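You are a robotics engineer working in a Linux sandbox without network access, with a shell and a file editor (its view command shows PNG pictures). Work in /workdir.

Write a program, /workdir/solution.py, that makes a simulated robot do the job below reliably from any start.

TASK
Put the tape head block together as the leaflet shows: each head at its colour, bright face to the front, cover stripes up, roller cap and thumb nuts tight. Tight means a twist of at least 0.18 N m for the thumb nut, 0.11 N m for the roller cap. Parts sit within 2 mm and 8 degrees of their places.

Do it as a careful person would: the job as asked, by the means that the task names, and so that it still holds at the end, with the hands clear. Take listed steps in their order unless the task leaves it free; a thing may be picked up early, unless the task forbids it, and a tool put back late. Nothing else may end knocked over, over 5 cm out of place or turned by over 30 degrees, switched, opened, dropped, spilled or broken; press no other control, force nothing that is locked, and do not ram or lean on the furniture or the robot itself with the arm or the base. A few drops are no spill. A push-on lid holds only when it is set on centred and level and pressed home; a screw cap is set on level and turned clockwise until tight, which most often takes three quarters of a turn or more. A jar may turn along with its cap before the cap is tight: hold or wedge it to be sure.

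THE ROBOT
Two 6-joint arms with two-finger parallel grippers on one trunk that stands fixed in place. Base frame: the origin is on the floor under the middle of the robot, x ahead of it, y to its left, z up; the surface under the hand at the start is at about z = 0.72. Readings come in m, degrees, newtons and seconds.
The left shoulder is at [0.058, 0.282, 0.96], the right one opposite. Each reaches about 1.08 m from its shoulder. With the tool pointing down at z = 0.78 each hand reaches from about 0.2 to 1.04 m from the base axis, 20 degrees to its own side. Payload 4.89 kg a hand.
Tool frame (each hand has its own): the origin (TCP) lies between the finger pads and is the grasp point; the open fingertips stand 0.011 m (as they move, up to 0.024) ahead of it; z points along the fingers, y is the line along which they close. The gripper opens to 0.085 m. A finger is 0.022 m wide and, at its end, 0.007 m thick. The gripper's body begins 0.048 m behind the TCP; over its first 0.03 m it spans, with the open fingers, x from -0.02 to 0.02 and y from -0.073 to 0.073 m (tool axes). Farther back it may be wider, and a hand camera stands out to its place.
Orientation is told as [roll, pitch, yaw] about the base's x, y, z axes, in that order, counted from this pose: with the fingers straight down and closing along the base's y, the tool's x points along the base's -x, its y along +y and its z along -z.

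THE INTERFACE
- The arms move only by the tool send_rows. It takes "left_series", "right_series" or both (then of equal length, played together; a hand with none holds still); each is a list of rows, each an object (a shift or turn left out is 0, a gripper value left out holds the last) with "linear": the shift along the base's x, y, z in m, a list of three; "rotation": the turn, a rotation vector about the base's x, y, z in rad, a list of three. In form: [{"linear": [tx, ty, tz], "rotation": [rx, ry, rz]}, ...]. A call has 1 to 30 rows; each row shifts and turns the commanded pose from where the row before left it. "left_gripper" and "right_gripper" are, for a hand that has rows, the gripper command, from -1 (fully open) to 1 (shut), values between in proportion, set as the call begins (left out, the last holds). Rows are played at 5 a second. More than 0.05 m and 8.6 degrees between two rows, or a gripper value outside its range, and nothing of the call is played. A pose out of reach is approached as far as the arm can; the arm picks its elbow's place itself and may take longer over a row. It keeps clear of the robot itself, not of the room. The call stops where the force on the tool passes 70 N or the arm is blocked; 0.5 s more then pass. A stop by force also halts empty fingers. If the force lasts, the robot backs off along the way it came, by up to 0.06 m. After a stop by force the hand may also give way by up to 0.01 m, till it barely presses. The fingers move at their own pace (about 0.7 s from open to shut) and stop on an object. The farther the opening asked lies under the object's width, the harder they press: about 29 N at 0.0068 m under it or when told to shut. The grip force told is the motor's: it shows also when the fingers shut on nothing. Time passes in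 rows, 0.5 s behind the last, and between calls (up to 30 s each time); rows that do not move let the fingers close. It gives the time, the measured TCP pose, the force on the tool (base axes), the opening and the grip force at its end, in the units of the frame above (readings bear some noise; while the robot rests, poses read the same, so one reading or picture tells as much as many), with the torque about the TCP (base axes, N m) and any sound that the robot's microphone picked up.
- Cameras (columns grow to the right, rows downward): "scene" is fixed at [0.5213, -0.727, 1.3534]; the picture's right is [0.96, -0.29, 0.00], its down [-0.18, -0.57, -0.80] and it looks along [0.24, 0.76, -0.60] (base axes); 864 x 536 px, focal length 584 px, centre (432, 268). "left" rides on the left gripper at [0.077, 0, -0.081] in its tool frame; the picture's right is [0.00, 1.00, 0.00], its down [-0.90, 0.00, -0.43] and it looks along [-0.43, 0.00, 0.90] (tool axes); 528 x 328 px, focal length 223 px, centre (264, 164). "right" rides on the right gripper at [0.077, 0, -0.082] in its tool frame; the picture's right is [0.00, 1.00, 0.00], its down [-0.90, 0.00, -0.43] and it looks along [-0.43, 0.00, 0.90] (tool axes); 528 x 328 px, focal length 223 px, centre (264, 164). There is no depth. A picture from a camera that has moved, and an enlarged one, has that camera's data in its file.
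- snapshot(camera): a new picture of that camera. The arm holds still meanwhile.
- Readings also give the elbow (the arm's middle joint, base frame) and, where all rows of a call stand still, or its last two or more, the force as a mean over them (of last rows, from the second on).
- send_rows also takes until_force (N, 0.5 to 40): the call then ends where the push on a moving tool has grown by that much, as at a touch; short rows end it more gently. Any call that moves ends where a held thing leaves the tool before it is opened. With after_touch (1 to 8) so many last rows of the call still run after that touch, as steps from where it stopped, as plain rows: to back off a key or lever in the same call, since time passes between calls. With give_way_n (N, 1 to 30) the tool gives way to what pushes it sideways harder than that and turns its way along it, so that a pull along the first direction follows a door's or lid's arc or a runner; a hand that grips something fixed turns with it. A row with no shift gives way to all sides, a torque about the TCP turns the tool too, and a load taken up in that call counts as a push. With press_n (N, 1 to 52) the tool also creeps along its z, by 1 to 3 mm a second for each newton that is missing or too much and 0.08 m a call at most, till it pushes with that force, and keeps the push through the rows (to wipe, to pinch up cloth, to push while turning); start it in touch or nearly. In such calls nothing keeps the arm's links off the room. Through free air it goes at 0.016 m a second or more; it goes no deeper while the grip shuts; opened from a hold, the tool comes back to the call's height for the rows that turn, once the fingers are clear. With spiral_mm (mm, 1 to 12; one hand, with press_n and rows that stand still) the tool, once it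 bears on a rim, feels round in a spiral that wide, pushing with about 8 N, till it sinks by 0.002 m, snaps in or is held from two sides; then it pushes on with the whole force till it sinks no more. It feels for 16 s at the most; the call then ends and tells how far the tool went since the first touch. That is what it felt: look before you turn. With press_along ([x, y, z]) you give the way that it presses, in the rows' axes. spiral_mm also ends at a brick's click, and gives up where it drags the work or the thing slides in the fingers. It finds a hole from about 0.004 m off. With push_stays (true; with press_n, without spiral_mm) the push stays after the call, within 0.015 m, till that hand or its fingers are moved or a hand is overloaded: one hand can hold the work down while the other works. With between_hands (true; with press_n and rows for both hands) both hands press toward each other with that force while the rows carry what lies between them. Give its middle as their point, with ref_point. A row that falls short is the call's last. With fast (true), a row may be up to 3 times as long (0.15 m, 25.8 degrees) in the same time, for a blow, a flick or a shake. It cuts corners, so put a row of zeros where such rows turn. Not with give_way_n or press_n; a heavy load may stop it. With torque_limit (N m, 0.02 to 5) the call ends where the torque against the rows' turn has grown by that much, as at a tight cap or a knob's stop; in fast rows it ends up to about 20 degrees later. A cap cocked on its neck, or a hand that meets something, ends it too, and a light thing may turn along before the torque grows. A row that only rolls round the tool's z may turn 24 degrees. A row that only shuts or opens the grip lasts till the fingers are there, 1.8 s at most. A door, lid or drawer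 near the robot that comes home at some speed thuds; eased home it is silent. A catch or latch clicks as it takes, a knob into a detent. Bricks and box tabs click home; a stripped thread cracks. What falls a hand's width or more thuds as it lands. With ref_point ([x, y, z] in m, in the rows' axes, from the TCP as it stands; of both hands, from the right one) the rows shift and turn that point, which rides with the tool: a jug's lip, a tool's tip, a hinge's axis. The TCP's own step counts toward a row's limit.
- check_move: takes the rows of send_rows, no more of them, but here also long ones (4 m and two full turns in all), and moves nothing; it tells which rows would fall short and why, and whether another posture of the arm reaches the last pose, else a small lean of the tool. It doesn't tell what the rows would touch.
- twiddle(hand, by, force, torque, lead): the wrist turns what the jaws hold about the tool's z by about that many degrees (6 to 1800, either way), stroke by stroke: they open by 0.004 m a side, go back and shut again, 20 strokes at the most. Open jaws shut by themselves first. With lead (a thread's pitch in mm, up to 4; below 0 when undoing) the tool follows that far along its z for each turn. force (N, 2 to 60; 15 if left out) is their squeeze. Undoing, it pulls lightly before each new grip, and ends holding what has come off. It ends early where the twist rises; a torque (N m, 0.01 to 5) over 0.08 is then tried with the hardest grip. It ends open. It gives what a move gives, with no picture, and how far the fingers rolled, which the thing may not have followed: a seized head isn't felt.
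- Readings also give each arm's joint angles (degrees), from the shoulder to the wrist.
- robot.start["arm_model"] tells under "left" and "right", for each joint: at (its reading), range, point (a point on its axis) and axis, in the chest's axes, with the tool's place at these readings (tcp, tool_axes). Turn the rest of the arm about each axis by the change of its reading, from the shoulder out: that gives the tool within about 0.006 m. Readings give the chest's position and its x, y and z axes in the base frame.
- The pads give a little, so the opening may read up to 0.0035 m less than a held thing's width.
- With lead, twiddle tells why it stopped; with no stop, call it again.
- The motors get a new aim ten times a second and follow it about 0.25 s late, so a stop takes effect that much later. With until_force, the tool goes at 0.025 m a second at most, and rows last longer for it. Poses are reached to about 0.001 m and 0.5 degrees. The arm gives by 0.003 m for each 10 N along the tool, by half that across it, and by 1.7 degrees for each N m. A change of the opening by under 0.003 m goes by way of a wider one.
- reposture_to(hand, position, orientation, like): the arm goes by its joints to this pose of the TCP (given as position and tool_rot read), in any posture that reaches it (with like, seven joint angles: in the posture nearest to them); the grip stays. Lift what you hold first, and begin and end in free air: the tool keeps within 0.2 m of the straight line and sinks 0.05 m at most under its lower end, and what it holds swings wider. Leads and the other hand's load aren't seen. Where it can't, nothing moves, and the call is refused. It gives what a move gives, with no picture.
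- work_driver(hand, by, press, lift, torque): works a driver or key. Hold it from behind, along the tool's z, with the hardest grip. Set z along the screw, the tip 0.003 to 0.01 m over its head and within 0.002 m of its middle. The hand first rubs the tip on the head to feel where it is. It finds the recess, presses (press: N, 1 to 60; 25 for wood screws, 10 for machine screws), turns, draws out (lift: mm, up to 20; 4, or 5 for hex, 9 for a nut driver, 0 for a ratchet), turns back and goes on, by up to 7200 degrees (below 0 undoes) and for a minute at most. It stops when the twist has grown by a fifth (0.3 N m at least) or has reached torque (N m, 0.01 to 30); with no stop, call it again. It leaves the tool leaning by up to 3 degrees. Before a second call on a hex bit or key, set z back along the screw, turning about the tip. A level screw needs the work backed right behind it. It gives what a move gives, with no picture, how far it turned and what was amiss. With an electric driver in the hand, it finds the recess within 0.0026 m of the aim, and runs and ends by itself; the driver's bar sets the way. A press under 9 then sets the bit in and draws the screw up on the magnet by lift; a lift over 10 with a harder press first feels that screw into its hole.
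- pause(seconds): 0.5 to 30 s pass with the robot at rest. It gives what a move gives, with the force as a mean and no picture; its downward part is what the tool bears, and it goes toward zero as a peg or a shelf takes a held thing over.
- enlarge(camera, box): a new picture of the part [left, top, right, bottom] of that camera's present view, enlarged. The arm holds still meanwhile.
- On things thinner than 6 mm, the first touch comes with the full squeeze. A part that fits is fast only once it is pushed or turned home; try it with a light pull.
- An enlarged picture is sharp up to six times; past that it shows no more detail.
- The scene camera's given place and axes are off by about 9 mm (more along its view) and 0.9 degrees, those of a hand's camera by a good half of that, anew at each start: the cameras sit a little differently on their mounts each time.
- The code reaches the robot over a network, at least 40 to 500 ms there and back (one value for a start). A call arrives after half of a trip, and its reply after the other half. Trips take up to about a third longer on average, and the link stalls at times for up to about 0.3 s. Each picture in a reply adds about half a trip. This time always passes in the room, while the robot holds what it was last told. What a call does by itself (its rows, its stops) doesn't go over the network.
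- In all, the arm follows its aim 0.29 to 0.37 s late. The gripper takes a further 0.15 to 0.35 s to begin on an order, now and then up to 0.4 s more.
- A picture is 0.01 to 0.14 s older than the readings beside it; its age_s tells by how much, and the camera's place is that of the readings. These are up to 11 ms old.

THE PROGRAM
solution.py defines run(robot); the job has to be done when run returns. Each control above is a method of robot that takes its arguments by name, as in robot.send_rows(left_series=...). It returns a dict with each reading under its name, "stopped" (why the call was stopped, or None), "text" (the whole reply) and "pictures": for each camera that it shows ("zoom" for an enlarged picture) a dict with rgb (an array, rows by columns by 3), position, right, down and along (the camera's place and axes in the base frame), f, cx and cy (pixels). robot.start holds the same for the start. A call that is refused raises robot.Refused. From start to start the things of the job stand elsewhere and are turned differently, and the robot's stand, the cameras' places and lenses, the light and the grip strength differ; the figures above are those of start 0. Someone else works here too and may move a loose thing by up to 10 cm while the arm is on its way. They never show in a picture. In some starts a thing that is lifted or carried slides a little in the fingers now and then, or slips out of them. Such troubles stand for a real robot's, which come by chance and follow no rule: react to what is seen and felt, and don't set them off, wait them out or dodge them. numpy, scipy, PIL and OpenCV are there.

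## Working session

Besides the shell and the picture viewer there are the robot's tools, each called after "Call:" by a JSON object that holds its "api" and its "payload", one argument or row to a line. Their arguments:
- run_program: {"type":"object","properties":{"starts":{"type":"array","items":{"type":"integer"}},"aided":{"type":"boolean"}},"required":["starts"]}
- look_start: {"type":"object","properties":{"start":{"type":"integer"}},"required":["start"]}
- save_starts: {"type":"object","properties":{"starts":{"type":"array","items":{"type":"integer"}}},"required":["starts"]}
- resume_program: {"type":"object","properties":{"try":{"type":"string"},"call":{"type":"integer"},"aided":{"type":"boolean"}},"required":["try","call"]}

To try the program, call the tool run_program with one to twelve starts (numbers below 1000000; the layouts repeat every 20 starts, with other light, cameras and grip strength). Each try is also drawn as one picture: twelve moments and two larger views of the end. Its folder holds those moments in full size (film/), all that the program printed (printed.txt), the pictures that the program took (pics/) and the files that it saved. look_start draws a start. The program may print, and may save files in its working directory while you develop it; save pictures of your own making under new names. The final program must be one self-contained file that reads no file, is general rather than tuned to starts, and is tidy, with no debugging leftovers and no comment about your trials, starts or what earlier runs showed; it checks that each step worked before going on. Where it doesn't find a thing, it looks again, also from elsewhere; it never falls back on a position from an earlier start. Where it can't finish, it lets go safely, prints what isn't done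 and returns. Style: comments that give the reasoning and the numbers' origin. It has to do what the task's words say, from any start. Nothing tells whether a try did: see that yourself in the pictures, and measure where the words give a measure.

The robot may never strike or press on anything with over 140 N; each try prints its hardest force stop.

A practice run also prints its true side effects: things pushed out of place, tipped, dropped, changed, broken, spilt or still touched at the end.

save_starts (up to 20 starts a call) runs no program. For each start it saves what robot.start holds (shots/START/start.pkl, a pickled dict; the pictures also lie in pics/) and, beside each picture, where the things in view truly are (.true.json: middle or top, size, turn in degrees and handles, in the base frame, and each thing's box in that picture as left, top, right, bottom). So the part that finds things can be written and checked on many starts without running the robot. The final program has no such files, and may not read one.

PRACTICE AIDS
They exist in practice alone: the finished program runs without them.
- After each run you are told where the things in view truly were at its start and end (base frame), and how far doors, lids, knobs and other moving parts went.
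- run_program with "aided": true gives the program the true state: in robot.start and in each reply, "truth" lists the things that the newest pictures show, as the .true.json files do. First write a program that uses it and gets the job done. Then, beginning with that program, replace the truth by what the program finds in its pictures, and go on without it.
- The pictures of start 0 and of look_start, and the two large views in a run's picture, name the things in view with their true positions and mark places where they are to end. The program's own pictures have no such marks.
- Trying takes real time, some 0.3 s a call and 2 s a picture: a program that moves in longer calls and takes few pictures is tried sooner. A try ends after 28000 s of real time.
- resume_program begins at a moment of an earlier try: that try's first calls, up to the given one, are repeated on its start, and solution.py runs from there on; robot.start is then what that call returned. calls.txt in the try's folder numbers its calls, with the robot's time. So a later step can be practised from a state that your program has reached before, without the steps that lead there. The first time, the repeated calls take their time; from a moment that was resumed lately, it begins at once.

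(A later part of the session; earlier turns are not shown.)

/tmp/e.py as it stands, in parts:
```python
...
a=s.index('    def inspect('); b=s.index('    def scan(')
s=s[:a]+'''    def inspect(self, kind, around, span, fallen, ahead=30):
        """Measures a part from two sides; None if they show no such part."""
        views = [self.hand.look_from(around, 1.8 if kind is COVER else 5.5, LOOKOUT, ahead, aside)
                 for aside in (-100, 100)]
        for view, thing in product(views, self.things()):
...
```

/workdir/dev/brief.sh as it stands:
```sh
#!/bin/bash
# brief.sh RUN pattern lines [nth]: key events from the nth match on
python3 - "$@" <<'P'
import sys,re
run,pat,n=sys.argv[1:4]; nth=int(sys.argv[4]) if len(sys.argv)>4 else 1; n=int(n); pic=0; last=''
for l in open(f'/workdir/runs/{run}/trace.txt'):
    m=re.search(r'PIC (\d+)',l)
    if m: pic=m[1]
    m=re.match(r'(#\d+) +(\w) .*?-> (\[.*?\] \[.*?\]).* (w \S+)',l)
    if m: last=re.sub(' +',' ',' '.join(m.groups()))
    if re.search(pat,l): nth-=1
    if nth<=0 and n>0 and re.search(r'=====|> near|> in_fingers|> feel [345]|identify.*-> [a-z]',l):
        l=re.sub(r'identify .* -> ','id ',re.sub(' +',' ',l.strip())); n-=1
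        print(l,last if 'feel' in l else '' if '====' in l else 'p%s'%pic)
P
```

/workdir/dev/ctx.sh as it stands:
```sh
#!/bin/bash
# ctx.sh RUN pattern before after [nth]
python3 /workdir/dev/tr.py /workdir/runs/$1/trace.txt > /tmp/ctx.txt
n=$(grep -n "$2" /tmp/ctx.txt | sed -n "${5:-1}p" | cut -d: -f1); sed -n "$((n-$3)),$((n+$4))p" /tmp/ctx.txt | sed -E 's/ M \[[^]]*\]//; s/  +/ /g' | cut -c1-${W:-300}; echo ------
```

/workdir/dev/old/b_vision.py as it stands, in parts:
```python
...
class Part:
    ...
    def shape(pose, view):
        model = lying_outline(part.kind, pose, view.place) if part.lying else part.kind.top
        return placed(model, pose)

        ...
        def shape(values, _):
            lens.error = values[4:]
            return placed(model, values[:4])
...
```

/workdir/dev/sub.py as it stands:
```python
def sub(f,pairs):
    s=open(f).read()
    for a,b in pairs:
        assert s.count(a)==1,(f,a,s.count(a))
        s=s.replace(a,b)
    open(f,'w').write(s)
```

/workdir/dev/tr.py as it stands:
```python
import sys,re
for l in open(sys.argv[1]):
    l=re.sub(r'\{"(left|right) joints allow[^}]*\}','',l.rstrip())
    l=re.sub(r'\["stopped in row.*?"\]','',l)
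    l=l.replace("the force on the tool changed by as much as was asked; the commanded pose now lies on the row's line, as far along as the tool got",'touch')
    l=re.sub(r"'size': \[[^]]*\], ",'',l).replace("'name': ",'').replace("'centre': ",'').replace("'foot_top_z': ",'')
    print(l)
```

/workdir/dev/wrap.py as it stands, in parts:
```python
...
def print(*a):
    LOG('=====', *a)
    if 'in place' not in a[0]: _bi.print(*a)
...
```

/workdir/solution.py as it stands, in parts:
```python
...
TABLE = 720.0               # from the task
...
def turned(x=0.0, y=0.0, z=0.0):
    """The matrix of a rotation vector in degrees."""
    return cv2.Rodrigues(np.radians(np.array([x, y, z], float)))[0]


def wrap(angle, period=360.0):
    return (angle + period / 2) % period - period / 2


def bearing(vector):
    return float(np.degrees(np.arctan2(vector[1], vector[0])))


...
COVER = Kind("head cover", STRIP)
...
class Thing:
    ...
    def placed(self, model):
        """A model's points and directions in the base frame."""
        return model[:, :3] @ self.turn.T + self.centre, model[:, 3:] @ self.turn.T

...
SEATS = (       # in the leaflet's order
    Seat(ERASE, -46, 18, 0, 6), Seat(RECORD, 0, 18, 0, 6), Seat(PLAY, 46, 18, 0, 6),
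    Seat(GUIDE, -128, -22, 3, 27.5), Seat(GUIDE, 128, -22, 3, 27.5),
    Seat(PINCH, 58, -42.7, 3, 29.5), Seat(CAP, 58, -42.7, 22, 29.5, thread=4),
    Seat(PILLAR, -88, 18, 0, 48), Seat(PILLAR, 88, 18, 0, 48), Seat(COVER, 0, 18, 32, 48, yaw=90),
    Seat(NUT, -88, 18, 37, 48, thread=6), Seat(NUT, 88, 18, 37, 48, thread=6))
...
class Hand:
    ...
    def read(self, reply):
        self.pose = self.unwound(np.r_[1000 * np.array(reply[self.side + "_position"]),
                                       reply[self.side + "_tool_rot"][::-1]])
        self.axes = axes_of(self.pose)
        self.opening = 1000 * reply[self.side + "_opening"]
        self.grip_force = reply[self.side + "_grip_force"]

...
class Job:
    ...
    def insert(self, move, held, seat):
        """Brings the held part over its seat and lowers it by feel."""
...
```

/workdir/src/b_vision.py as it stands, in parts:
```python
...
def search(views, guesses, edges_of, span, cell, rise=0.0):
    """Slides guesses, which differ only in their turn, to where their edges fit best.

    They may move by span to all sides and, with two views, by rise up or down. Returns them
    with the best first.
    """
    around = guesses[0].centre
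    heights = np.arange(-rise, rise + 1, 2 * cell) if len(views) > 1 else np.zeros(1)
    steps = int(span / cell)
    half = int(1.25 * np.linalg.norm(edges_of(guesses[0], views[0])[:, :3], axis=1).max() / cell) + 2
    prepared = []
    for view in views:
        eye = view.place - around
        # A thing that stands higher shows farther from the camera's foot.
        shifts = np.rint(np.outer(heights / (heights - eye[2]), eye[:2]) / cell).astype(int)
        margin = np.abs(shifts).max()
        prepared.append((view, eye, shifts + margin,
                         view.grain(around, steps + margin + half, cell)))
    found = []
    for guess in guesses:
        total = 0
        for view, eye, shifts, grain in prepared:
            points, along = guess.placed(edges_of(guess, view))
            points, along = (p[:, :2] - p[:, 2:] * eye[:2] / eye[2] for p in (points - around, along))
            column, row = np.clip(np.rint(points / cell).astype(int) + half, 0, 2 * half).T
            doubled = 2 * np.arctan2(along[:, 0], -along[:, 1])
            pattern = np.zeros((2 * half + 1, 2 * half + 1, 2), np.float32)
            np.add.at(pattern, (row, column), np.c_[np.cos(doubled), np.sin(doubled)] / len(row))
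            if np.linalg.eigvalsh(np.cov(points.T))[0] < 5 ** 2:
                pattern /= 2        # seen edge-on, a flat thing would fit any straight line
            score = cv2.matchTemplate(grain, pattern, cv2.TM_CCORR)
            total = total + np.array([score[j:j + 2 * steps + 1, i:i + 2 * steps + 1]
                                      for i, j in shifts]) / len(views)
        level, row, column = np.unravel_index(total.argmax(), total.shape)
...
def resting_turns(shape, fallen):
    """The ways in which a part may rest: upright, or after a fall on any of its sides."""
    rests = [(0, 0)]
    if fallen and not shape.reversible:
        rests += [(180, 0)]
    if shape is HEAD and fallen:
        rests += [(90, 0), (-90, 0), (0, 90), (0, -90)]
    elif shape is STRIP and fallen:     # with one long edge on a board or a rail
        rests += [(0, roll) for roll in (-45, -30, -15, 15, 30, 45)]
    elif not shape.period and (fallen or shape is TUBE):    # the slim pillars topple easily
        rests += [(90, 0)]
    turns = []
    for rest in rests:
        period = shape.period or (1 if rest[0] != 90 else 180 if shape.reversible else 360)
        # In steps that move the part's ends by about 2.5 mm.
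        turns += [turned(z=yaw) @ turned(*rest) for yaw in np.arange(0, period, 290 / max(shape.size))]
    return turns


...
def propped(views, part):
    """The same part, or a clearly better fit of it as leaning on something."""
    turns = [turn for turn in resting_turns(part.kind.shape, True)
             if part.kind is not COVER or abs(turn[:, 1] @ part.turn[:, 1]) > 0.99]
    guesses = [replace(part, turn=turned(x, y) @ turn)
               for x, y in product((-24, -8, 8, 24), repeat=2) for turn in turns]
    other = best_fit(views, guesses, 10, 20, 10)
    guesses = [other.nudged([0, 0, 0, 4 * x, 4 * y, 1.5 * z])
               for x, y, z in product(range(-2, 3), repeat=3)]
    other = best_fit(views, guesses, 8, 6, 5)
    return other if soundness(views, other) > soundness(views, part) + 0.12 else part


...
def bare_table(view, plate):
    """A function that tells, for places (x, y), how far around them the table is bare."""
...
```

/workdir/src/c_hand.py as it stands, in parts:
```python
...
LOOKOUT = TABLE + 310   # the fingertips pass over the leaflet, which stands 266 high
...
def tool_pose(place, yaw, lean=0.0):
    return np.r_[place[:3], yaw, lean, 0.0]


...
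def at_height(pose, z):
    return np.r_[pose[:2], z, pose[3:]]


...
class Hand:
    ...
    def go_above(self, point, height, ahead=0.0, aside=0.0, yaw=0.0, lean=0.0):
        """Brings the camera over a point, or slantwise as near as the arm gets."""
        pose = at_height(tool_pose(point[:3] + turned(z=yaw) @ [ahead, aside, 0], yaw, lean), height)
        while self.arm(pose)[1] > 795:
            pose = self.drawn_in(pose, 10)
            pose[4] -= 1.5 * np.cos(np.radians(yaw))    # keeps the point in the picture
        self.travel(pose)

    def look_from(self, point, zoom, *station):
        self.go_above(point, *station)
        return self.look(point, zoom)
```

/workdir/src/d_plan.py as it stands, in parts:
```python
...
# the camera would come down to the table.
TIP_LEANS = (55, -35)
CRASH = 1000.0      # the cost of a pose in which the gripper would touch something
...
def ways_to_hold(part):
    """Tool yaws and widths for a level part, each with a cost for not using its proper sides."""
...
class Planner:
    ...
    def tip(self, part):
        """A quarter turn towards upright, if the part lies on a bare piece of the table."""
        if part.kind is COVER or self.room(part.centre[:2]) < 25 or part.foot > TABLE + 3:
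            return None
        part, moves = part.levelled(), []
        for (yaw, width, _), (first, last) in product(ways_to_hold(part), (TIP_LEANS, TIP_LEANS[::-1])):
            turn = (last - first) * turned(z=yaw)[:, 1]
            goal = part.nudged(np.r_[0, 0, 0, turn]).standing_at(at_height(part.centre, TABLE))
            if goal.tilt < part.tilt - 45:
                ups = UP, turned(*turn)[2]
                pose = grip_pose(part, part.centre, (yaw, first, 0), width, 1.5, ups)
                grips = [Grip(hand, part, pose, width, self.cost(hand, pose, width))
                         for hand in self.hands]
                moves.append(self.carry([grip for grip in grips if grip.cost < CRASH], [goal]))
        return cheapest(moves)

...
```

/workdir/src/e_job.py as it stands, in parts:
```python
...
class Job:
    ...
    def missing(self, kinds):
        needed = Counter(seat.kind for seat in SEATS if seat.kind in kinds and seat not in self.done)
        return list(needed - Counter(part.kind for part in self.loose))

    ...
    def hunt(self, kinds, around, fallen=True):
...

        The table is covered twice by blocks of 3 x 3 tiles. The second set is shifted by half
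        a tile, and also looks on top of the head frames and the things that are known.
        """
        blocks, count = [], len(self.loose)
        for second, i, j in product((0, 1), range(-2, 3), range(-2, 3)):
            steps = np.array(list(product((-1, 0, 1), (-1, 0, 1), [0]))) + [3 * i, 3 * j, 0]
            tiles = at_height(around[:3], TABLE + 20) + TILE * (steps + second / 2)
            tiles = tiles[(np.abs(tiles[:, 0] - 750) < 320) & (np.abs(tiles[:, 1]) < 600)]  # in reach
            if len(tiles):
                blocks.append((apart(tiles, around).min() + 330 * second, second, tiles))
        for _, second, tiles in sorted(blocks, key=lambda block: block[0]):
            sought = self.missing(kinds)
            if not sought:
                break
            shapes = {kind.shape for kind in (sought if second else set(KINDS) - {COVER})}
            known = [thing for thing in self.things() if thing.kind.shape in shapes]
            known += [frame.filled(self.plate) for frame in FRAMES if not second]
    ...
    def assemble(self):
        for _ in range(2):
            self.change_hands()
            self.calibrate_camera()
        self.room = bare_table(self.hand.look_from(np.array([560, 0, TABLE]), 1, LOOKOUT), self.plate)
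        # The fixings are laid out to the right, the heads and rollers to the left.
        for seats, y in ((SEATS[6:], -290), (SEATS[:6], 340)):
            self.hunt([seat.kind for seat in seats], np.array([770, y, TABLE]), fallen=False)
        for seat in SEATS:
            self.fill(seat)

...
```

Call:
{"api": "run_program", "payload": {
  "starts": [502,505,509,507,516],
  "aided": true
}}

```text
start 502: the program ran to its end; ended at 1429 s after 676 calls; force stops 0; side effects: none; picture: runs/017_start502/film.png
truly, at the start (base frame, m): head plate middle [0.689, 0.131, 0.758], turned -90.0 degrees; erase head middle [0.804, 0.395, 0.743], turned 100.0 degrees; record head middle [0.821, 0.523, 0.743], turned -91.0 degrees; playback head middle [0.82, 0.453, 0.743], turned -91.0 degrees; guide roller middle [0.745, 0.524, 0.741], turned -91.0 degrees; spacer pillar middle [0.78, -0.313, 0.736], turned -116.0 degrees; guide roller middle [0.745, 0.459, 0.741], turned -91.0 degrees; spacer pillar middle [0.916, -0.056, 0.736], turned -55.0 degrees; pinch roller middle [0.744, 0.386, 0.739], turned -91.0 degrees; head cover middle [0.827, -0.166, 0.744], turned -92.0 degrees; thumb nut middle [0.696, -0.128, 0.737], turned -128.0 degrees; thumb nut middle [0.697, -0.208, 0.737], turned 74.0 degrees; roller cap middle [0.764, -0.233, 0.737], turned -92.0 degrees; head parts board middle [0.771, -0.164, 0.731], turned -92.0 degrees
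truly, at the end (base frame, m): head plate middle [0.689, 0.131, 0.758], turned -90.0 degrees; erase head middle [0.708, 0.177, 0.761], turned -89.0 degrees; record head middle [0.707, 0.131, 0.761], turned -90.0 degrees; playback head middle [0.708, 0.085, 0.761], turned -90.0 degrees; guide roller middle [0.668, 0.003, 0.762], turned -120.0 degrees; spacer pillar middle [0.708, 0.043, 0.764], turned -86.0 degrees; guide roller middle [0.668, 0.259, 0.762], turned -106.0 degrees; spacer pillar middle [0.708, 0.219, 0.764], turned -44.0 degrees; pinch roller middle [0.647, 0.073, 0.76], turned -135.0 degrees; head cover middle [0.708, 0.13, 0.782], turned -90.0 degrees; thumb nut middle [0.696, -0.128, 0.737], turned -128.0 degrees; thumb nut middle [0.697, -0.208, 0.737], turned 74.0 degrees; roller cap middle [0.764, -0.233, 0.737], turned -92.0 degrees; head parts board middle [0.78, 0.453, 0.725], turned -91.0 degrees
Not done: roller cap, thumb nut, thumb nut

start 505: the program ran to its end; ended at 2358 s after 872 calls; force stops 0; side effects: none; picture: runs/017_start505/film.png
truly, at the start (base frame, m): head plate middle [0.766, -0.113, 0.758], turned 11.0 degrees; erase head middle [0.91, 0.163, 0.743], turned -96.0 degrees; record head middle [0.91, 0.306, 0.743], turned 85.0 degrees; playback head middle [0.909, 0.246, 0.743], turned 176.0 degrees; guide roller middle [0.864, 0.323, 0.741], turned -161.0 degrees; spacer pillar middle [1.008, -0.413, 0.736], turned -147.0 degrees; guide roller middle [0.843, 0.246, 0.741], turned -96.0 degrees; spacer pillar middle [0.841, -0.504, 0.728], turned -3.0 degrees; pinch roller middle [0.836, 0.173, 0.739], turned -96.0 degrees; head cover middle [0.924, -0.363, 0.744], turned -90.0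 degrees; thumb nut middle [0.811, -0.303, 0.737], turned 150.0 degrees; thumb nut middle [0.814, -0.409, 0.737], turned -94.0 degrees; roller cap middle [0.863, -0.433, 0.737], turned -90.0 degrees; head parts board middle [0.868, -0.363, 0.731], turned -90.0 degrees; head parts board middle [0.877, 0.237, 0.725], turned -96.0 degrees
truly, at the end (base frame, m): head plate middle [0.766, -0.113, 0.758], turned 11.0 degrees; erase head middle [0.718, -0.104, 0.761], turned 9.0 degrees; record head middle [0.763, -0.095, 0.761], turned 7.0 degrees; playback head middle [0.809, -0.087, 0.761], turned 10.0 degrees; guide roller middle [0.896, -0.111, 0.762], turned 169.0 degrees; spacer pillar middle [0.85, -0.079, 0.764], turned -128.0 degrees; guide roller middle [0.645, -0.157, 0.762], turned -96.0 degrees; spacer pillar middle [0.676, -0.111, 0.764], turned -8.0 degrees; pinch roller middle [0.831, -0.145, 0.76], turned -137.0 degrees; head cover middle [0.773, -0.051, 0.75], turned 8.0 degrees; thumb nut middle [0.811, -0.303, 0.737], turned 150.0 degrees; thumb nut middle [0.814, -0.409, 0.737], turned -94.0 degrees; roller cap middle [0.863, -0.433, 0.737], turned -90.0 degrees
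Stopped: attempts.
Not done: roller cap, head cover, thumb nut, thumb nut

start 509: the program ran to its end; ended at 1982 s after 730 calls; force stops 0; side effects: none; picture: runs/017_start509/film.png
truly, at the start (base frame, m): head plate middle [0.777, 0.087, 0.758], turned -156.0 degrees; erase head middle [0.798, 0.312, 0.743], turned -103.0 degrees; record head middle [0.83, 0.449, 0.743], turned -103.0 degrees; playback head middle [0.814, 0.381, 0.743], turned -103.0 degrees; guide roller middle [0.757, 0.466, 0.741], turned -103.0 degrees; spacer pillar middle [0.671, -0.111, 0.736], turned 32.0 degrees; guide roller middle [0.746, 0.417, 0.741], turned 65.0 degrees; spacer pillar middle [0.803, -0.378, 0.736], turned 95.0 degrees; pinch roller middle [0.712, 0.351, 0.739], turned 134.0 degrees; head cover middle [0.844, -0.21, 0.744], turned -90.0 degrees; thumb nut middle [0.73, -0.17, 0.737], turned -90.0 degrees; thumb nut middle [0.73, -0.24, 0.737], turned -90.0 degrees; roller cap middle [0.775, -0.279, 0.737], turned 77.0 degrees; head parts board middle [0.775, 0.39, 0.725], turned -103.0 degrees; yellow jack plug middle [0.908, 0.439, 0.727], turned 180.0 degrees; yellow jack plug middle [0.943, 0.439, 0.727], turned 180.0 degrees
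truly, at the end (base frame, m): head plate middle [0.777, 0.087, 0.758], turned -156.0 degrees; erase head middle [0.825, 0.09, 0.761], turned -156.0 degrees; record head middle [0.784, 0.071, 0.761], turned -155.0 degrees; playback head middle [0.742, 0.053, 0.761], turned -156.0 degrees; guide roller middle [0.651, 0.054, 0.762], turned -133.0 degrees; guide roller middle [0.884, 0.16, 0.762], turned 64.0 degrees; pinch roller middle [0.706, 0.102, 0.76], turned 90.0 degrees; head cover middle [0.785, 0.071, 0.782], turned -156.0 degrees; thumb nut middle [0.73, -0.17, 0.737], turned -90.0 degrees; thumb nut middle [0.73, -0.24, 0.737], turned -90.0 degrees; roller cap middle [0.775, -0.279, 0.737], turned 77.0 degrees; head parts board middle [0.775, 0.39, 0.725], turned -103.0 degrees
Not done: roller cap, thumb nut, thumb nut

start 507: the program ran to its end; ended at 2554 s after 901 calls; force stops 0; side effects: none; picture: runs/017_start507/film.png
truly, at the start (base frame, m): head plate middle [0.721, 0.076, 0.758], turned -177.0 degrees; erase head middle [0.785, 0.235, 0.743], turned -86.0 degrees; record head middle [0.775, 0.375, 0.743], turned -86.0 degrees; playback head middle [0.768, 0.306, 0.743], turned 142.0 degrees; guide roller middle [0.7, 0.369, 0.741], turned -86.0 degrees; spacer pillar middle [0.602, -0.063, 0.736], turned 60.0 degrees; guide roller middle [0.705, 0.304, 0.741], turned -86.0 degrees; spacer pillar middle [0.702, -0.239, 0.746], turned -99.0 degrees; pinch roller middle [0.71, 0.232, 0.739], turned -86.0 degrees; head cover middle [0.771, -0.326, 0.744], turned -91.0 degrees; thumb nut middle [0.658, -0.283, 0.737], turned -91.0 degrees; thumb nut middle [0.657, -0.353, 0.737], turned -91.0 degrees; roller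 cap middle [0.693, -0.393, 0.737], turned -94.0 degrees; head parts board middle [0.74, 0.302, 0.725], turned -86.0 degrees; head parts board middle [0.715, -0.325, 0.731], turned -91.0 degrees; yellow jack plug middle [0.858, 0.34, 0.727], turned -180.0 degrees
truly, at the end (base frame, m): head plate middle [0.721, 0.077, 0.758], turned -177.0 degrees; erase head middle [0.768, 0.062, 0.761], turned -177.0 degrees; record head middle [0.721, 0.058, 0.761], turned -177.0 degrees; playback head middle [0.676, 0.055, 0.761], turned -177.0 degrees; guide roller middle [0.591, 0.091, 0.762], turned -118.0 degrees; spacer pillar middle [0.809, 0.063, 0.764], turned 71.0 degrees; guide roller middle [0.847, 0.106, 0.762], turned -96.0 degrees; spacer pillar middle [0.634, 0.054, 0.764], turned -47.0 degrees; pinch roller middle [0.66, 0.116, 0.76], turned -144.0 degrees; head cover middle [0.722, -0.019, 0.722], turned 1.0 degrees; thumb nut middle [0.659, -0.283, 0.737], turned -91.0 degrees; thumb nut middle [0.657, -0.353, 0.737], turned -91.0 degrees; roller cap middle [0.693, -0.392, 0.737], turned -95.0 degrees; head parts board middle [0.716, -0.324, 0.731], turned -91.0 degrees; head parts board middle [0.74, 0.302, 0.725], turned -86.0 degrees
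Stopped: attempts.
Not done: roller cap, head cover, thumb nut, thumb nut

start 516: the program crashed; ended at 3161 s after 1163 calls; force stops 0; side effects: none; picture: runs/017_start516/film.png
truly, at the start (base frame, m): head plate middle [0.745, -0.014, 0.758], turned -76.0 degrees; erase head middle [0.773, 0.215, 0.743], turned -94.0 degrees; record head middle [0.782, 0.355, 0.743], turned -94.0 degrees; playback head middle [0.777, 0.285, 0.743], turned -94.0 degrees; guide roller middle [0.707, 0.36, 0.741], turned -94.0 degrees; spacer pillar middle [0.626, -0.425, 0.728], turned -93.0 degrees; guide roller middle [0.69, 0.29, 0.741], turned 26.0 degrees; spacer pillar middle [0.618, -0.057, 0.736], turned -72.0 degrees; pinch roller middle [0.705, 0.209, 0.739], turned -44.0 degrees; head cover middle [0.791, -0.325, 0.744], turned -93.0 degrees; thumb nut middle [0.679, -0.279, 0.737], turned -93.0 degrees; thumb nut middle [0.676, -0.349, 0.737], turned -93.0 degrees; roller cap middle [0.727, -0.392, 0.737], turned -93.0 degrees; head parts board middle [0.735, -0.322, 0.731], turned -93.0 degrees; head parts board middle [0.737, 0.288, 0.725], turned -94.0 degrees; yellow jack plug middle [0.858, 0.34, 0.727], turned -180.0 degrees
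truly, at the end (base frame, m): head plate middle [0.745, -0.014, 0.758], turned -75.0 degrees; erase head middle [0.751, 0.036, 0.761], turned -76.0 degrees; record head middle [0.762, -0.009, 0.761], turned -75.0 degrees; playback head middle [0.774, -0.054, 0.761], turned -76.0 degrees; guide roller middle [0.755, -0.143, 0.762], turned -146.0 degrees; spacer pillar middle [0.784, -0.094, 0.764], turned -77.0 degrees; guide roller middle [0.691, 0.105, 0.762], turned 11.0 degrees; spacer pillar middle [0.74, 0.076, 0.764], turned -57.0 degrees; pinch roller middle [0.717, -0.081, 0.76], turned -44.0 degrees; head cover middle [0.833, -0.153, 0.754], turned -24.0 degrees; thumb nut middle [0.679, -0.279, 0.737], turned -93.0 degrees; thumb nut middle [0.676, -0.349, 0.737], turned -93.0 degrees; roller cap middle [0.727, -0.392, 0.737], turned -93.0 degrees; head block leaflet middle [1.062, -0.02, 0.853], turned -101.0 degrees; head parts board middle [0.737, 0.288, 0.725], turned -94.0 degrees; yellow jack plug middle [0.858, 0.34, 0.727], turned -180.0 degrees
Traceback (most recent call last):
  File "solution.py", line 1532, in run
    _run2(robot)
    ~~~~~^^^^^^^
  File "solution.py", line 1485, in run
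    try: _run(robot)
         ~~~~^^^^^^^
  File "solution.py", line 1390, in run
    phase()
    ~~~~~^^
  File "solution.py", line 1372, in assemble
    self.fill(seat)
    ~~~~~~~~~^^^^^^
  File "solution.py", line 1520, in _fill
    if s.step(seat):
       ~~~~~~^^^^^^
  File "solution.py", line 1307, in step
    part = self.part_for(seat)
  File "solution.py", line 1340, in part_for
    self.hunt([seat.kind], lost_at)
    ~~~~~~~~~^^^^^^^^^^^^^^^^^^^^^^
  File "solution.py", line 1200, in hunt
    self.inspect(sighting.kind, view.on_level(pixel, level + 26), 24, CLEAR, fallen)
    ~~~~~~~~~~~~^^^^^^^^^^^^^^^^^^^^^^^^^^^^^^^^^^^^^^^^^^^^^^^^^^^^^^^^^^^^^^^^^^^^
  File "solution.py", line 1132, in inspect
    part = identify(views, kind, around, span, fallen)
  File "solution.py", line 1457, in g
    r = f(*a, **k); LOG('  >', name, after(r, *a)); return r
  File "solution.py", line 569, in identify
    part = propped(views, part)
  File "solution.py", line 555, in propped
    other = best_fit(views, guesses, 10, 20, 10)
  File "solution.py", line 1468, in best_fit
    r = _bf(views, guesses, *a, **k)
  File "solution.py", line 509, in best_fit
    cell = max(0.8, 2 * views[0].pixel_size(guesses[0].centre))
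                                            ~~~~~~~^^^
IndexError: list index out of range
```

```bash
cd /workdir; for s in 502 505 509 507 516; do echo "## $s"; grep '=====' runs/017_start$s/trace.txt | grep -v 'in place' | uniq -c; done; bash dev/brief.sh 017_start505 'head cover: INJ' 60 1
```

```text
## 502
      2 ===== pinch roller: INJECTED drop
      4 ===== head cover: INJECTED drop
      1 ===== head cover: the fingers met something on the way down
      1 ===== head cover: INJECTED drop
      1 ===== Not done: roller cap, thumb nut, thumb nut
## 505
      2 ===== spacer pillar: INJECTED drop
      2 ===== head cover: INJECTED drop
      1 ===== head cover: the fingers met something on the way down
      3 ===== head cover: INJECTED drop
     14 ===== head cover: the fingers met something on the way down
      1 ===== Stopped: attempts.
      1 ===== Not done: roller cap, head cover, thumb nut, thumb nut
## 509
      1 ===== erase head: the fingers closed to 0 mm instead of 24
      2 ===== playback head: INJECTED drop
      4 ===== head cover: INJECTED drop
      2 ===== head cover: the fingers met something on the way down
      1 ===== head cover: INJECTED drop
      1 ===== Not done: roller cap, thumb nut, thumb nut
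## 507
      1 ===== record head: the part is no longer where it was
      2 ===== spacer pillar: INJECTED drop
      2 ===== head cover: INJECTED drop
      3 ===== head cover: the part has slipped out of the fingers
      1 ===== head cover: INJECTED drop
     14 ===== head cover: the fingers met something on the way down
      1 ===== Stopped: attempts.
      1 ===== Not done: roller cap, head cover, thumb nut, thumb nut
## 516
      2 ===== guide roller: INJECTED drop
      1 ===== guide roller: the part is no longer where it was
      5 ===== head cover: INJECTED drop
===== head cover: INJECTED drop 
> id head cover [ 844.6 -226.9 747.8] yaw 55.9 tilt 0 q0.76 p192
> near [-0.71 0.48 0. ] yaw -0.1 q0.80 p193
> feel 5 False 0.4 #470 R [ 843.4 -225.7 764.9] [-34.1, 0.0, 0.1] w 52.2/0
> in_fingers [-0.53 -0.25 17.03] q0.57 p194
===== head cover: INJECTED drop 
> id head cover [ 819.9 -203.9 743.8] yaw 73.1 tilt 11 q0.75 p201
> near [-0.74 0.44 0. ] yaw -0.1 q0.76 p202
> feel 5 False 0.2 #497 R [ 828.6 -209.8 756.1] [-17.0, -0.1, 9.2] w 51.9/0
> in_fingers [10. -0.25 13.15] q0.64 p203
> feel 3 True 24.3 #502 R [647.8 67.9 746.6] [58.4, 0.1, 9.9] w 41.9/27
> id head cover [638.2 59.3 722.9] yaw 148.9 tilt 0 q0.81 p206
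> near [ 0.09 -0.5 0. ] yaw 0.1 q0.86 p207
> feel 5 True 6.6 #515 R [638.7 57.9 745.4] [58.7, 0.3, 0.2] w 52.5/0
===== head cover: the fingers met something on the way down 
> id head cover [652.6 156.9 721.8] yaw 152.5 tilt 0 q0.87 p214
> near [0.15 0.32 0. ] yaw 0.0 q0.91 p215
> feel 5 True 1.6 #535 L [651.5 157. 740.4] [62.5, 0.1, -0.1] w 52.9/0
> in_fingers [-0.27 0.05 20.4 ] q0.72 p216
===== head cover: INJECTED drop 
> id head cover [712.7 116.3 728. ] yaw 126.9 tilt 0 q0.86 p223
> near [0.55 0.34 0. ] yaw -0.2 q0.67 p224
> feel 5 False 2.0 #561 L [713. 117.5 746.8] [36.6, 0.1, 0.1] w 52.4/0
> in_fingers [-0.11 0.17 18.79] q0.45 p225
===== head cover: INJECTED drop 
> id head cover [793.6 76. 722.2] yaw 87.2 tilt 0 q0.88 p232
> near [-0.48 -0.1 0. ] yaw -0.0 q0.91 p233
> feel 5 True 1.9 #586 L [791.3 77.8 740.7] [-2.9, 0.0, 0.2] w 52.3/0
> in_fingers [-0.73 -0.04 20.3 ] q0.73 p234
===== head cover: INJECTED drop 
> id head cover [773.4 -51.3 749.8] yaw 97.6 tilt 0 q0.79 p242
> near [-0.14 0.2 0. ] yaw 0.0 q0.92 p243
> feel 5 True 23.3 #615 R [777.2 -51.5 794. ] [7.4, 15.4, 0.0] w 52.0/0
===== head cover: the fingers met something on the way down 
> id head cover [773.2 -51.3 749.8] yaw 97.6 tilt 0 q0.80 p250
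> near [-0.04 -0.29 0. ] yaw 0.0 q0.76 p251
> feel 5 True 18.6 #636 R [725.6 -57.4 789.3] [7.6, 14.8, 0.0] w 51.9/1
===== head cover: the fingers met something on the way down 
> id head cover [773.6 -51.3 750.2] yaw 97.6 tilt 0 q0.80 p258
> near [-0.54 0.08 0. ] yaw -0.0 q0.89 p259
> feel 5 True 22.6 #655 R [775.7 -50.2 793.7] [7.5, 15.0, 0.0] w 52.0/0
===== head cover: the fingers met something on the way down 
> id head cover [773.3 -51.1 749.7] yaw 97.6 tilt 0 q0.79 p266
> near [-0.23 -0.14 0. ] yaw 0.0 q0.74 p267
> feel 5 True 18.4 #676 R [726.9 -57.1 789. ] [7.2, 15.2, -0.1] w 51.9/0
===== head cover: the fingers met something on the way down 
> id head cover [773.4 -51.1 749.8] yaw 97.6 tilt 0 q0.79 p274
> near [-0.24 -0.27 0. ] yaw -0.0 q0.75 p275
> feel 5 True 18.6 #695 R [726.5 -57.6 789.2] [7.3, 15.0, -0.3] w 52.0/1
===== head cover: the fingers met something on the way down 
> id head cover [773.4 -51.2 749.6] yaw 97.6 tilt 0 q0.78 p282
> near [-0.06 -0.08 0. ] yaw 0.0 q0.74 p283
> feel 5 True 19.1 #713 R [726.3 -56.5 789.6] [7.6, 14.9, 0.2] w 51.9/0
===== head cover: the fingers met something on the way down 
> id head cover [773. -51.4 749.9] yaw 97.6 tilt 0 q0.79 p290
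> near [ 0.03 -0.09 0. ] yaw -0.0 q0.92 p291
> feel 5 True 15.9 #733 R [783.1 -49.2 786.7] [7.8, 15.2, -0.1] w 52.2/0
===== head cover: the fingers met something on the way down 
> id head cover [773.4 -51.4 749.9] yaw 97.6 tilt 0 q0.77 p298
> near [-0.11 0.1 0. ] yaw -0.0 q0.87 p299
```

```bash
cd /workdir && bash dev/brief.sh 017_start507 'head cover: INJ' 42 2; echo; bash dev/brief.sh 017_start516 'head cover: INJ' 20 5; grep -c identify runs/017_start516/trace.txt; grep 'identify' runs/017_start516/trace.txt | tail -20; bash dev/brief.sh 017_start509 'head cover: INJ' 20 4
```

```text
===== head cover: INJECTED drop 
> id head cover [ 768.2 -199.4 731.7] yaw 51.4 tilt 9 q0.93 p203
> near [-0.03 0.51 0. ] yaw -0.0 q0.89 p204
> feel 5 False 0.7 #522 R [ 770.8 -197. 746.2] [-38.1, -0.2, -7.8] w 52.5/0
> in_fingers [ 0.93 0.42 17.33] q0.62 p205
===== head cover: the part has slipped out of the fingers 
> id head cover [ 653.8 -135.5 721.6] yaw 104.1 tilt 0 q0.87 p212
> near [-0.18 0.01 0. ] yaw -0.0 q0.86 p213
> feel 5 True 1.6 #546 R [ 654.7 -133.4 740.4] [13.9, 0.0, 0.2] w 52.3/0
> in_fingers [ 1.17 0.12 20.3 ] q0.68 p214
===== head cover: the part has slipped out of the fingers 
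> id head cover [ 764.4 -146.1 721.9] yaw 70.2 tilt 0 q0.85 p221
> near [-0.34 0.17 0. ] yaw -0.0 q0.88 p222
> feel 5 False 2.3 #572 R [ 763.9 -147.5 741.1] [-19.8, -0.2, -0.3] w 52.3/0
> in_fingers [ 0.42 0.12 20.5 ] q0.74 p223
===== head cover: the part has slipped out of the fingers 
> id head cover [ 765. -146.6 722.3] yaw 69.4 tilt 0 q0.94 p230
> near [-0.51 0.1 0. ] yaw -0.0 q0.92 p231
> feel 5 True 2.0 #596 R [ 765.4 -144.3 740.8] [-20.2, 0.0, -0.2] w 52.5/0
> in_fingers [ 0.98 0.26 20.2 ] q0.67 p232
===== head cover: INJECTED drop 
> id head cover [722.5 -18.6 722.6] yaw 91.2 tilt 0 q0.83 p244
> near [0.01 0.01 0. ] yaw 0.1 q0.86 p245
> feel 5 True 20.9 #634 L [725.1 -20. 763.8] [1.1, 15.0, 0.1] w 52.2/0
===== head cover: the fingers met something on the way down 
> id head cover [722.5 -18.5 722.3] yaw 91.3 tilt 0 q0.81 p252
> near [0.18 0.2 0. ] yaw 0.0 q0.86 p253
> feel 5 True 27.6 #652 L [725.2 -18. 770.5] [1.5, 15.0, 0.3] w 52.4/0
===== head cover: the fingers met something on the way down 
> id head cover [722.7 -18.5 722.2] yaw 91.3 tilt 0 q0.80 p260
> near [-0. 0.02 0. ] yaw -0.0 q0.84 p261
> feel 5 True 27.7 #671 L [732.1 -17.7 770.6] [1.4, 15.0, -0.1] w 52.3/0
===== head cover: the fingers met something on the way down 
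> id head cover [722.7 -18.6 721.6] yaw 91.3 tilt 0 q0.84 p268
> near [0.21 0.12 0. ] yaw -0.0 q0.83 p269
> feel 5 True 27.4 #690 L [709.1 -19.1 770.1] [1.2, -13.1, 0.2] w 52.3/1
===== head cover: the fingers met something on the way down 
> id head cover [722.5 -18.6 722.7] yaw 91.3 tilt 0 q0.84 p276
> near [0.64 0.08 0. ] yaw -0.0 q0.79 p277
> feel 5 True 27.7 #709 L [721.3 -18.6 770.4] [1.5, -12.8, 0.0] w 52.3/1
===== head cover: the fingers met something on the way down 
> id head cover [722.5 -18.4 722.4] yaw 91.2 tilt 0 q0.87 p288

===== head cover: INJECTED drop 
> id head cover [ 831.7 -153. 754.4] yaw 67.8 tilt 18 q0.65 p522
79
  > identify head cover at [952. 441. 746.] -> None
  > identify head cover at [550.  30. 722.] -> head cover [552.7  32.4 722.4] yaw 1.6 tilt 0 q0.86
  > identify head cover at [763. -10. 782.] -> None
  > identify head cover at [ 834. -197.  746.] -> head cover [ 829.9 -194.   753.5] yaw 54.6 tilt 16 q0.54
  > identify head cover at [1173. -420.  746.] -> None
  > identify head cover at [ 838. -200.  746.] -> head cover [ 830.2 -194.2  753.2] yaw 54.1 tilt 15 q0.63
  > identify head cover at [ 830. -190.  746.] -> None
  > identify head cover at [1100.  434.  746.] -> None
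  > identify head cover at [550.  30. 722.] -> head cover [550.1  25.6 722.5] yaw 173.7 tilt 0 q0.80
  > identify head cover at [763. -10. 782.] -> None
  > identify head cover at [ 802. -299.  746.] -> head cover [ 802.8 -299.   745. ] yaw 9.7 tilt 0 q0.84
  > identify head cover at [763. -10. 782.] -> None
  > identify head cover at [ 837. -156.  746.] -> None
  > identify head cover at [958. 434. 746.] -> None
  > identify head cover at [974. 105. 746.] -> None
  > identify head cover at [1017.  411.  746.] -> None
  > identify head cover at [1173. -513.  746.] -> None
  > identify head cover at [ 842. -160.  746.] -> head cover [ 831.7 -153.   754.4] yaw 67.8 tilt 18 q0.65
    part = identify(views, kind, around, span, fallen)
  File "solution.py", line 569, in identify
===== head cover: INJECTED drop 
> id head cover [ 845.8 -112. 734.5] yaw 111.3 tilt 13 q0.77 p233
> near [-0.42 -0.3 0. ] yaw 0.2 q0.60 p234
> feel 5 True 18.8 #616 R [ 846. -115.7 767.1] [22.4, 0.3, 10.9] w 52.2/0
===== head cover: the fingers met something on the way down 
> id head cover [ 845.9 -112.3 735.5] yaw 112.1 tilt 8 q0.92 p241
> near [-0.49 0.11 0. ] yaw -0.0 q0.87 p242
> feel 5 True 12.2 #635 R [ 821.8 -123.6 764.5] [22.5, 0.1, 4.1] w 52.4/0
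===== head cover: the fingers met something on the way down 
> id head cover [ 846.1 -112.4 735. ] yaw 112.3 tilt 7 q0.88 p249
> near [0.39 0.68 0. ] yaw -0.1 q0.78 p250
> feel 5 True 5.3 #654 R [ 870.8 -101.2 751.9] [22.4, -0.2, 2.7] w 52.5/0
> in_fingers [27.68 0.1 18.68] q0.57 p251
> feel 3 True 30.5 #660 R [551.7 25.9 752.6] [82.7, 0.1, 3.3] w 41.9/30
> id head cover [547.4 -2.7 722.4] yaw 172.8 tilt 0 q0.89 p254
> near [-0.11 0.08 0. ] yaw -0.0 q0.91 p255
> feel 5 True 1.9 #672 R [547.3 -2.7 740.7] [82.7, 0.3, -0.1] w 52.5/1
> in_fingers [ 0.56 -0.16 20.2 ] q0.73 p256
===== head cover: INJECTED drop 
> id head cover [1004. 47.1 747.1] yaw 0.9 tilt 43 q0.55 p263
```

```bash
cd /workdir && ls runs/017_start505/film | tail -4; python3 - <<'E'
import cv2,glob,numpy as np
ims=[]
for s in (505,507,516):
    f=sorted(glob.glob(f'runs/017_start{s}/film/*'))
    print(f[-3:])
    im=cv2.imread(f'runs/017_start{s}/film.png'); print(im.shape)
    h=im.shape[0]
    ims.append(im[int(h*0.58):])
cv2.imwrite('/tmp/a.png',np.vstack(ims))
E
```

```text
08_1120s.png
09_1536s.png
10_1922s.png
11_2358s.png
['runs/017_start505/film/09_1536s.png', 'runs/017_start505/film/10_1922s.png', 'runs/017_start505/film/11_2358s.png']
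(1000, 1280, 3)
['runs/017_start507/film/09_1704s.png', 'runs/017_start507/film/10_2141s.png', 'runs/017_start507/film/11_2554s.png']
(1000, 1280, 3)
['runs/017_start516/film/09_2327s.png', 'runs/017_start516/film/10_2734s.png', 'runs/017_start516/film/11_3161s.png']
(1000, 1280, 3)
```

View /tmp/a.png

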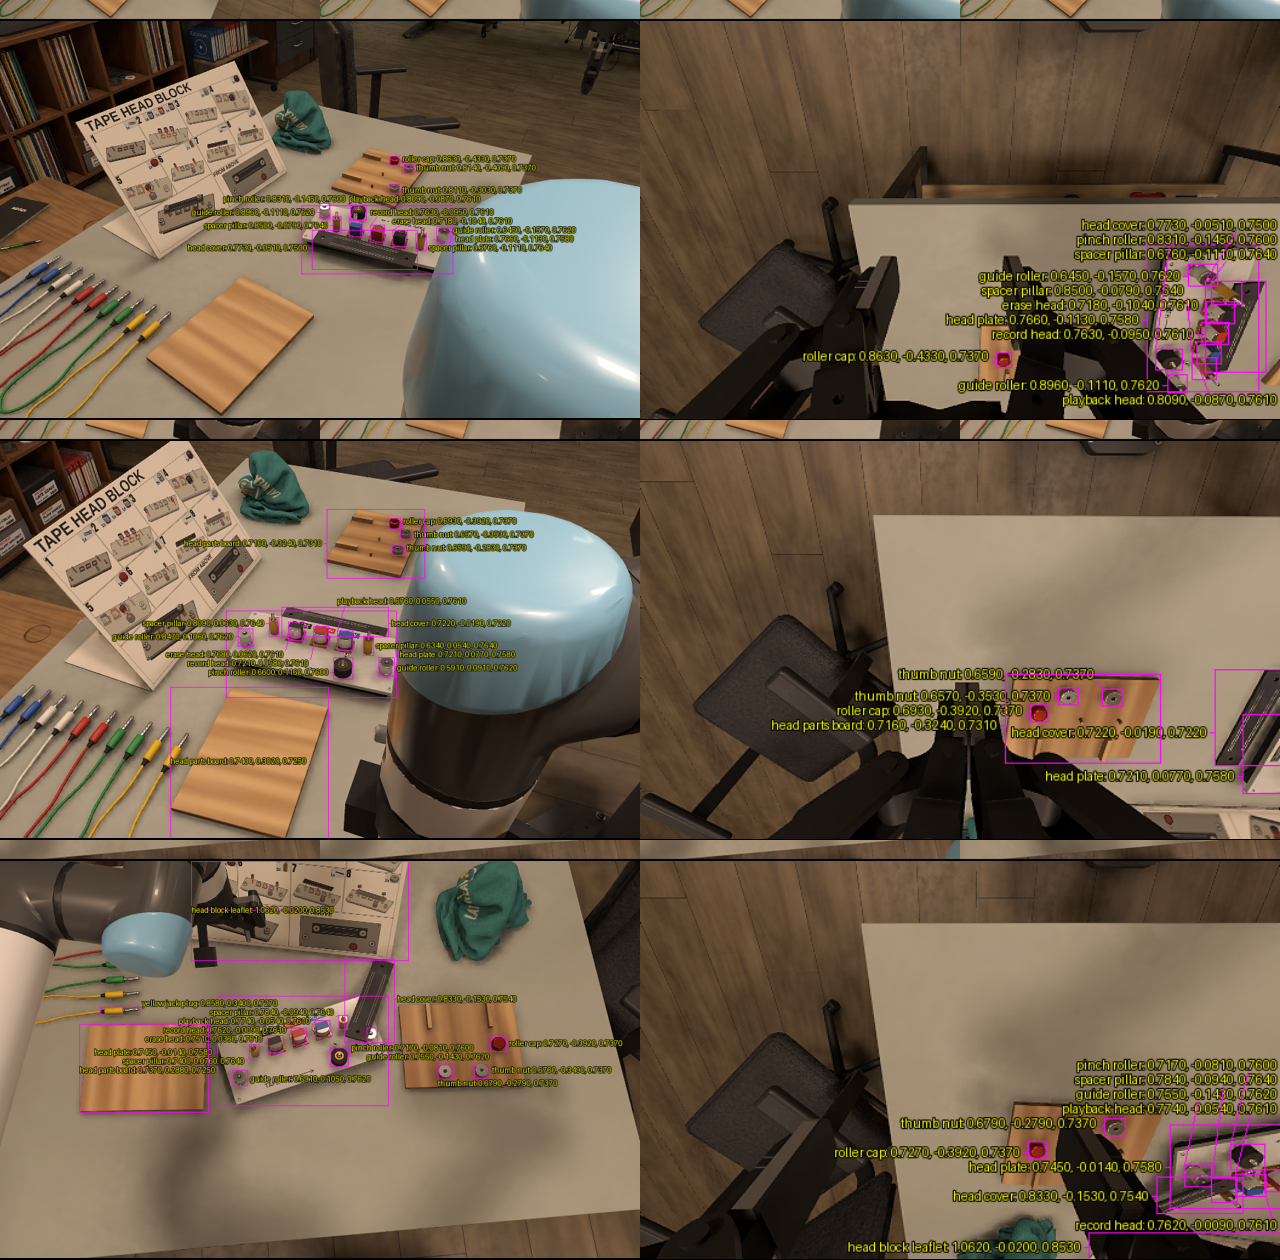

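```bash
cd /workdir && for n in 1 2 3; do W=260 bash dev/ctx.sh 017_start507 'head cover: the part has slipped' 7 0 $n; done; bash dev/brief.sh 017_start509 'head cover: INJ' 20 5
```

```text
 > feel 5 False 0.7
#523 R 1r [0 0 0] {'right_gripper': 1.0} -> [ 770.4 -198. 748.6] [-38.1, -0.2, -8.3] F [-2.36, -2.25, 6.91] w 41.9/39 t 952.5 
#524 PIC 205 right [0.0, 0.0, 528.0, 328.0]
 > in_fingers [ 0.93 0.42 17.33] q0.62
#525 R 1r [ 0. 0. 12.] {'until_force': 10} -> [ 770.4 -196.5 758.7] [-38.1, -0.3, -7.7] F [-1.2, -0.4, -1.0] w 41.9/38 t 953.8 
 > feel 10 False -1.9
#526 R 23r [-281.2 165.2 27.2] -> [579.7 -85.6 849.9] [43.5, 0.1, -7.6] F [0.0, 0.2, -0.8] w 0.0/30 t 957.4 STOP stopped in row 16 (right hand): the held thing left the tool; the commanded pose is now the measured one ['stopped in row 16 (right hand): the held
===== head cover: the part has slipped out of the fingers
------
#548 R 1r [0 0 0] {'right_gripper': 1.0} -> [ 654. -134.8 742.3] [14.2, -0.1, 0.1] F [0.05, 0.24, 0.66] w 41.9/38 t 1038.3 
#549 PIC 214 right [0.0, 0.0, 528.0, 328.0]
 > in_fingers [ 1.17 0.12 20.3 ] q0.68
#550 R 1r [ 0. 0. 12.] {'until_force': 10} -> [ 653.5 -134.7 753.4] [14.2, 0.0, 0.1] F [-0.3, -0.5, -0.2] w 41.9/38 t 1039.6 
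 > feel 10 False -0.9
#551 R 20r [ 116.7 -191.9 96.9] -> [ 768.2 -328. 850. ] [-90.8, 0.2, 0.1] F [0.19, -0.02, -1.11] w 41.9/38 t 1044.3 
#552 R 12r [ -5.3 176.5 23. ] -> [ 764.3 -150.1 875.1] [-21.0, 0.1, -0.1] F [-0.1, 0.35, 0.02] w 0.0/31 t 1048.0 STOP stopped in row 12 (right hand): the held thing left the tool; the commanded pose is now the measured one ['heard: thud', 'stopped in row 12 (r
===== head cover: the part has slipped out of the fingers
------
 > feel 5 False 2.3
#573 R 1r [0 0 0] {'right_gripper': 1.0} -> [ 764.1 -146.8 742.5] [-19.7, -0.3, -0.1] F [0.14, 0.17, 1.86] w 41.8/38 t 1135.5 
#574 PIC 223 right [0.0, 0.0, 528.0, 328.0]
 > in_fingers [ 0.42 0.12 20.5 ] q0.74
#575 R 1r [ 0. 0. 12.] {'until_force': 10} -> [ 763.3 -146.8 752.4] [-19.7, -0.2, -0.1] F [0.5, -0.8, -1.3] w 41.8/38 t 1136.8 
 > feel 10 False -2.1
#576 R 9r [ 0.6 52.3 128.8] -> [ 762.9 -110.5 872.8] [-6.0, -0.2, -0.3] F [0.0, -0.3, 0.4] w 0.2/29 t 1138.7 STOP stopped in row 7 (right hand): the held thing left the tool; the commanded pose is now the measured one ['stopped in row 7 (right hand): the held 
===== head cover: the part has slipped out of the fingers
------
===== head cover: INJECTED drop 
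> id head cover [1004. 47.1 747.1] yaw 0.9 tilt 43 q0.55 p263
> id head cover [ 843.2 -190.5 744.1] yaw 166.8 tilt 0 q0.93 p266
> near [-0.18 -0.08 0. ] yaw 0.0 q0.96 p267
> feel 5 False 1.5 #707 R [ 841.4 -191.1 762.3] [77.0, 0.0, -0.1] w 52.4/0
> in_fingers [-0.84 -0.26 18.4 ] q0.74 p268
> in_fingers [-1.56 -0.25 18.4 ] q0.74 p270
> feel 4 True 2.8 #719 R [783.8 70.6 800.2] [24.2, 0.2, -0.1] w 41.9/30
> id head cover [786. 71. 782.3] yaw 114.1 tilt 0 q0.82 p273
===== head cover: in place 
===== Not done: roller cap, thumb nut, thumb nut 
```

```bash
cd /workdir && python3 - <<'E'
import sys; sys.path.insert(0,'dev')
from sub import sub
sub('src/b_vision.py',[("""    turns = [turn for turn in resting_turns(part.kind.shape, True)
             if part.kind is not COVER or abs(turn[:, 1] @ part.turn[:, 1]) > 0.99]
""","""    turns = resting_turns(part.kind.shape, True)
    if part.kind is COVER:      # even a poor fit tells which way its long sides run
        turns = [turn for turn in turns
                 if abs(wrap(bearing(turn[:, 1]) - bearing(part.turn[:, 1]), 180)) < 8]
""")])
E
cat > dev/lint.py <<'E'
import ast,sys,re,collections
s=open('/workdir/solution.py').read()
for i,l in enumerate(s.split('\n'),1):
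    if len(l)>100: print('long',i,len(l),l.strip()[:60])
t=ast.parse(s)
loads=collections.Counter(n.id for n in ast.walk(t) if isinstance(n,ast.Name) and isinstance(n.ctx,ast.Load))
loads.update(n.attr for n in ast.walk(t) if isinstance(n,ast.Attribute) and isinstance(n.ctx,ast.Load))
for n in ast.walk(t):
    if isinstance(n,(ast.FunctionDef,ast.ClassDef)) and not loads[n.name] and not n.name.startswith('__'): print('unused def',n.name)
    if isinstance(n,ast.Attribute) and isinstance(n.ctx,ast.Store) and not loads[n.attr]: print('unused attr',n.attr)
    if isinstance(n,ast.alias) and not loads[n.asname or n.name]: print('unused import',n.name)
    if isinstance(n,ast.Name) and isinstance(n.ctx,ast.Store) and not loads[n.id] and n.id!='_': print('unused name',n.id,n.lineno)
    if isinstance(n,ast.FunctionDef):
        l={m.id for m in ast.walk(n) if isinstance(m,ast.Name) and isinstance(m.ctx,ast.Load)}
        for a in [a.arg for a in n.args.args]+[m.id for m in ast.walk(n) if isinstance(m,ast.Name) and isinstance(m.ctx,ast.Store)]:
            if a not in l and a not in('_','self'): print('unused local',n.name,a)
E
cat src/*.py > solution.py; python3 dev/lint.py
```

```text
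long 377 101 half = int(1.25 * np.linalg.norm(edges_of(guesses[0], views[
long 391 102 points, along = (p[:, :2] - p[:, 2:] * eye[:2] / eye[2] for 
long 503 103 turns += [turned(z=yaw) @ turned(*rest) for yaw in np.arange
long 839 101 pose = at_height(tool_pose(point[:3] + turned(z=yaw) @ [ahea
long 1001 104 for (yaw, width, _), (first, last) in product(ways_to_hold(p
long 1077 101 needed = Counter(seat.kind for seat in SEATS if seat.kind in
long 1186 102 tiles = tiles[(np.abs(tiles[:, 0] - 750) < 320) & (np.abs(ti
long 1369 102 self.room = bare_table(self.hand.look_from(np.array([560, 0,
unused def run
```

```bash
cd /workdir && python3 - <<'E'
import sys; sys.path.insert(0,'dev')
from sub import sub
sub('src/b_vision.py',[
("""    half = int(1.25 * np.linalg.norm(edges_of(guesses[0], views[0])[:, :3], axis=1).max() / cell) + 2
""","""    radius = np.linalg.norm(edges_of(guesses[0], views[0])[:, :3], axis=1).max()
    half = int(1.25 * radius / cell) + 2
"""),
("""            points, along = guess.placed(edges_of(guess, view))
            points, along = (p[:, :2] - p[:, 2:] * eye[:2] / eye[2] for p in (points - around, along))
""","""            points, along = guess.placed(edges_of(guess, view))
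            points, along = (p[:, :2] - p[:, 2:] * eye[:2] / eye[2]
                             for p in (points - around, along))
"""),
("""        # In steps that move the part's ends by about 2.5 mm.
        turns += [turned(z=yaw) @ turned(*rest) for yaw in np.arange(0, period, 290 / max(shape.size))]
""","""        yaws = np.arange(0, period, 290 / max(shape.size))      # a step moves its ends by 2.5 mm
        turns += [turned(z=yaw) @ turned(*rest) for yaw in yaws]
""")])
sub('src/c_hand.py',[
("""        pose = at_height(tool_pose(point[:3] + turned(z=yaw) @ [ahead, aside, 0], yaw, lean), height)
""","""        pose = tool_pose(at_height(point[:3], height) + turned(z=yaw) @ [ahead, aside, 0], yaw, lean)
""".replace("pose = tool_pose(at_height(point[:3], height) + turned(z=yaw) @ [ahead, aside, 0], yaw, lean)","place = at_height(point[:3], height) + turned(z=yaw) @ [ahead, aside, 0]\n        pose = tool_pose(place, yaw, lean)"))])
sub('src/d_plan.py',[
("TIP_LEANS = (55, -35)","TIP_LEANS = ((55, -35), (-35, 55))"),
("product(ways_to_hold(part), (TIP_LEANS, TIP_LEANS[::-1])):","product(ways_to_hold(part), TIP_LEANS):")])
sub('src/e_job.py',[
("""        needed = Counter(seat.kind for seat in SEATS if seat.kind in kinds and seat not in self.done)
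""","""        needed = Counter(seat.kind for seat in SEATS[len(self.done):] if seat.kind in kinds)
""".replace("Counter(seat.kind for seat in SEATS[len(self.done):] if seat.kind in kinds)","Counter(seat.kind for seat in SEATS\n                         if seat.kind in kinds and seat not in self.done)")),
("""            tiles = tiles[(np.abs(tiles[:, 0] - 750) < 320) & (np.abs(tiles[:, 1]) < 600)]  # in reach
""","""            in_reach = (np.abs(tiles[:, 0] - 750) < 320) & (np.abs(tiles[:, 1]) < 600)
            tiles = tiles[in_reach]
"""),
("""        self.room = bare_table(self.hand.look_from(np.array([560, 0, TABLE]), 1, LOOKOUT), self.plate)
""","""        front = self.hand.look_from(np.array([560, 0, TABLE]), 1, LOOKOUT)
        self.room = bare_table(front, self.plate)
""")])
E
cat src/*.py > solution.py; python3 dev/lint.py; python3 -c "import solution"; rm -rf __pycache__; cp solution.py dev/final_v1.py
```

```text
unused def run
```

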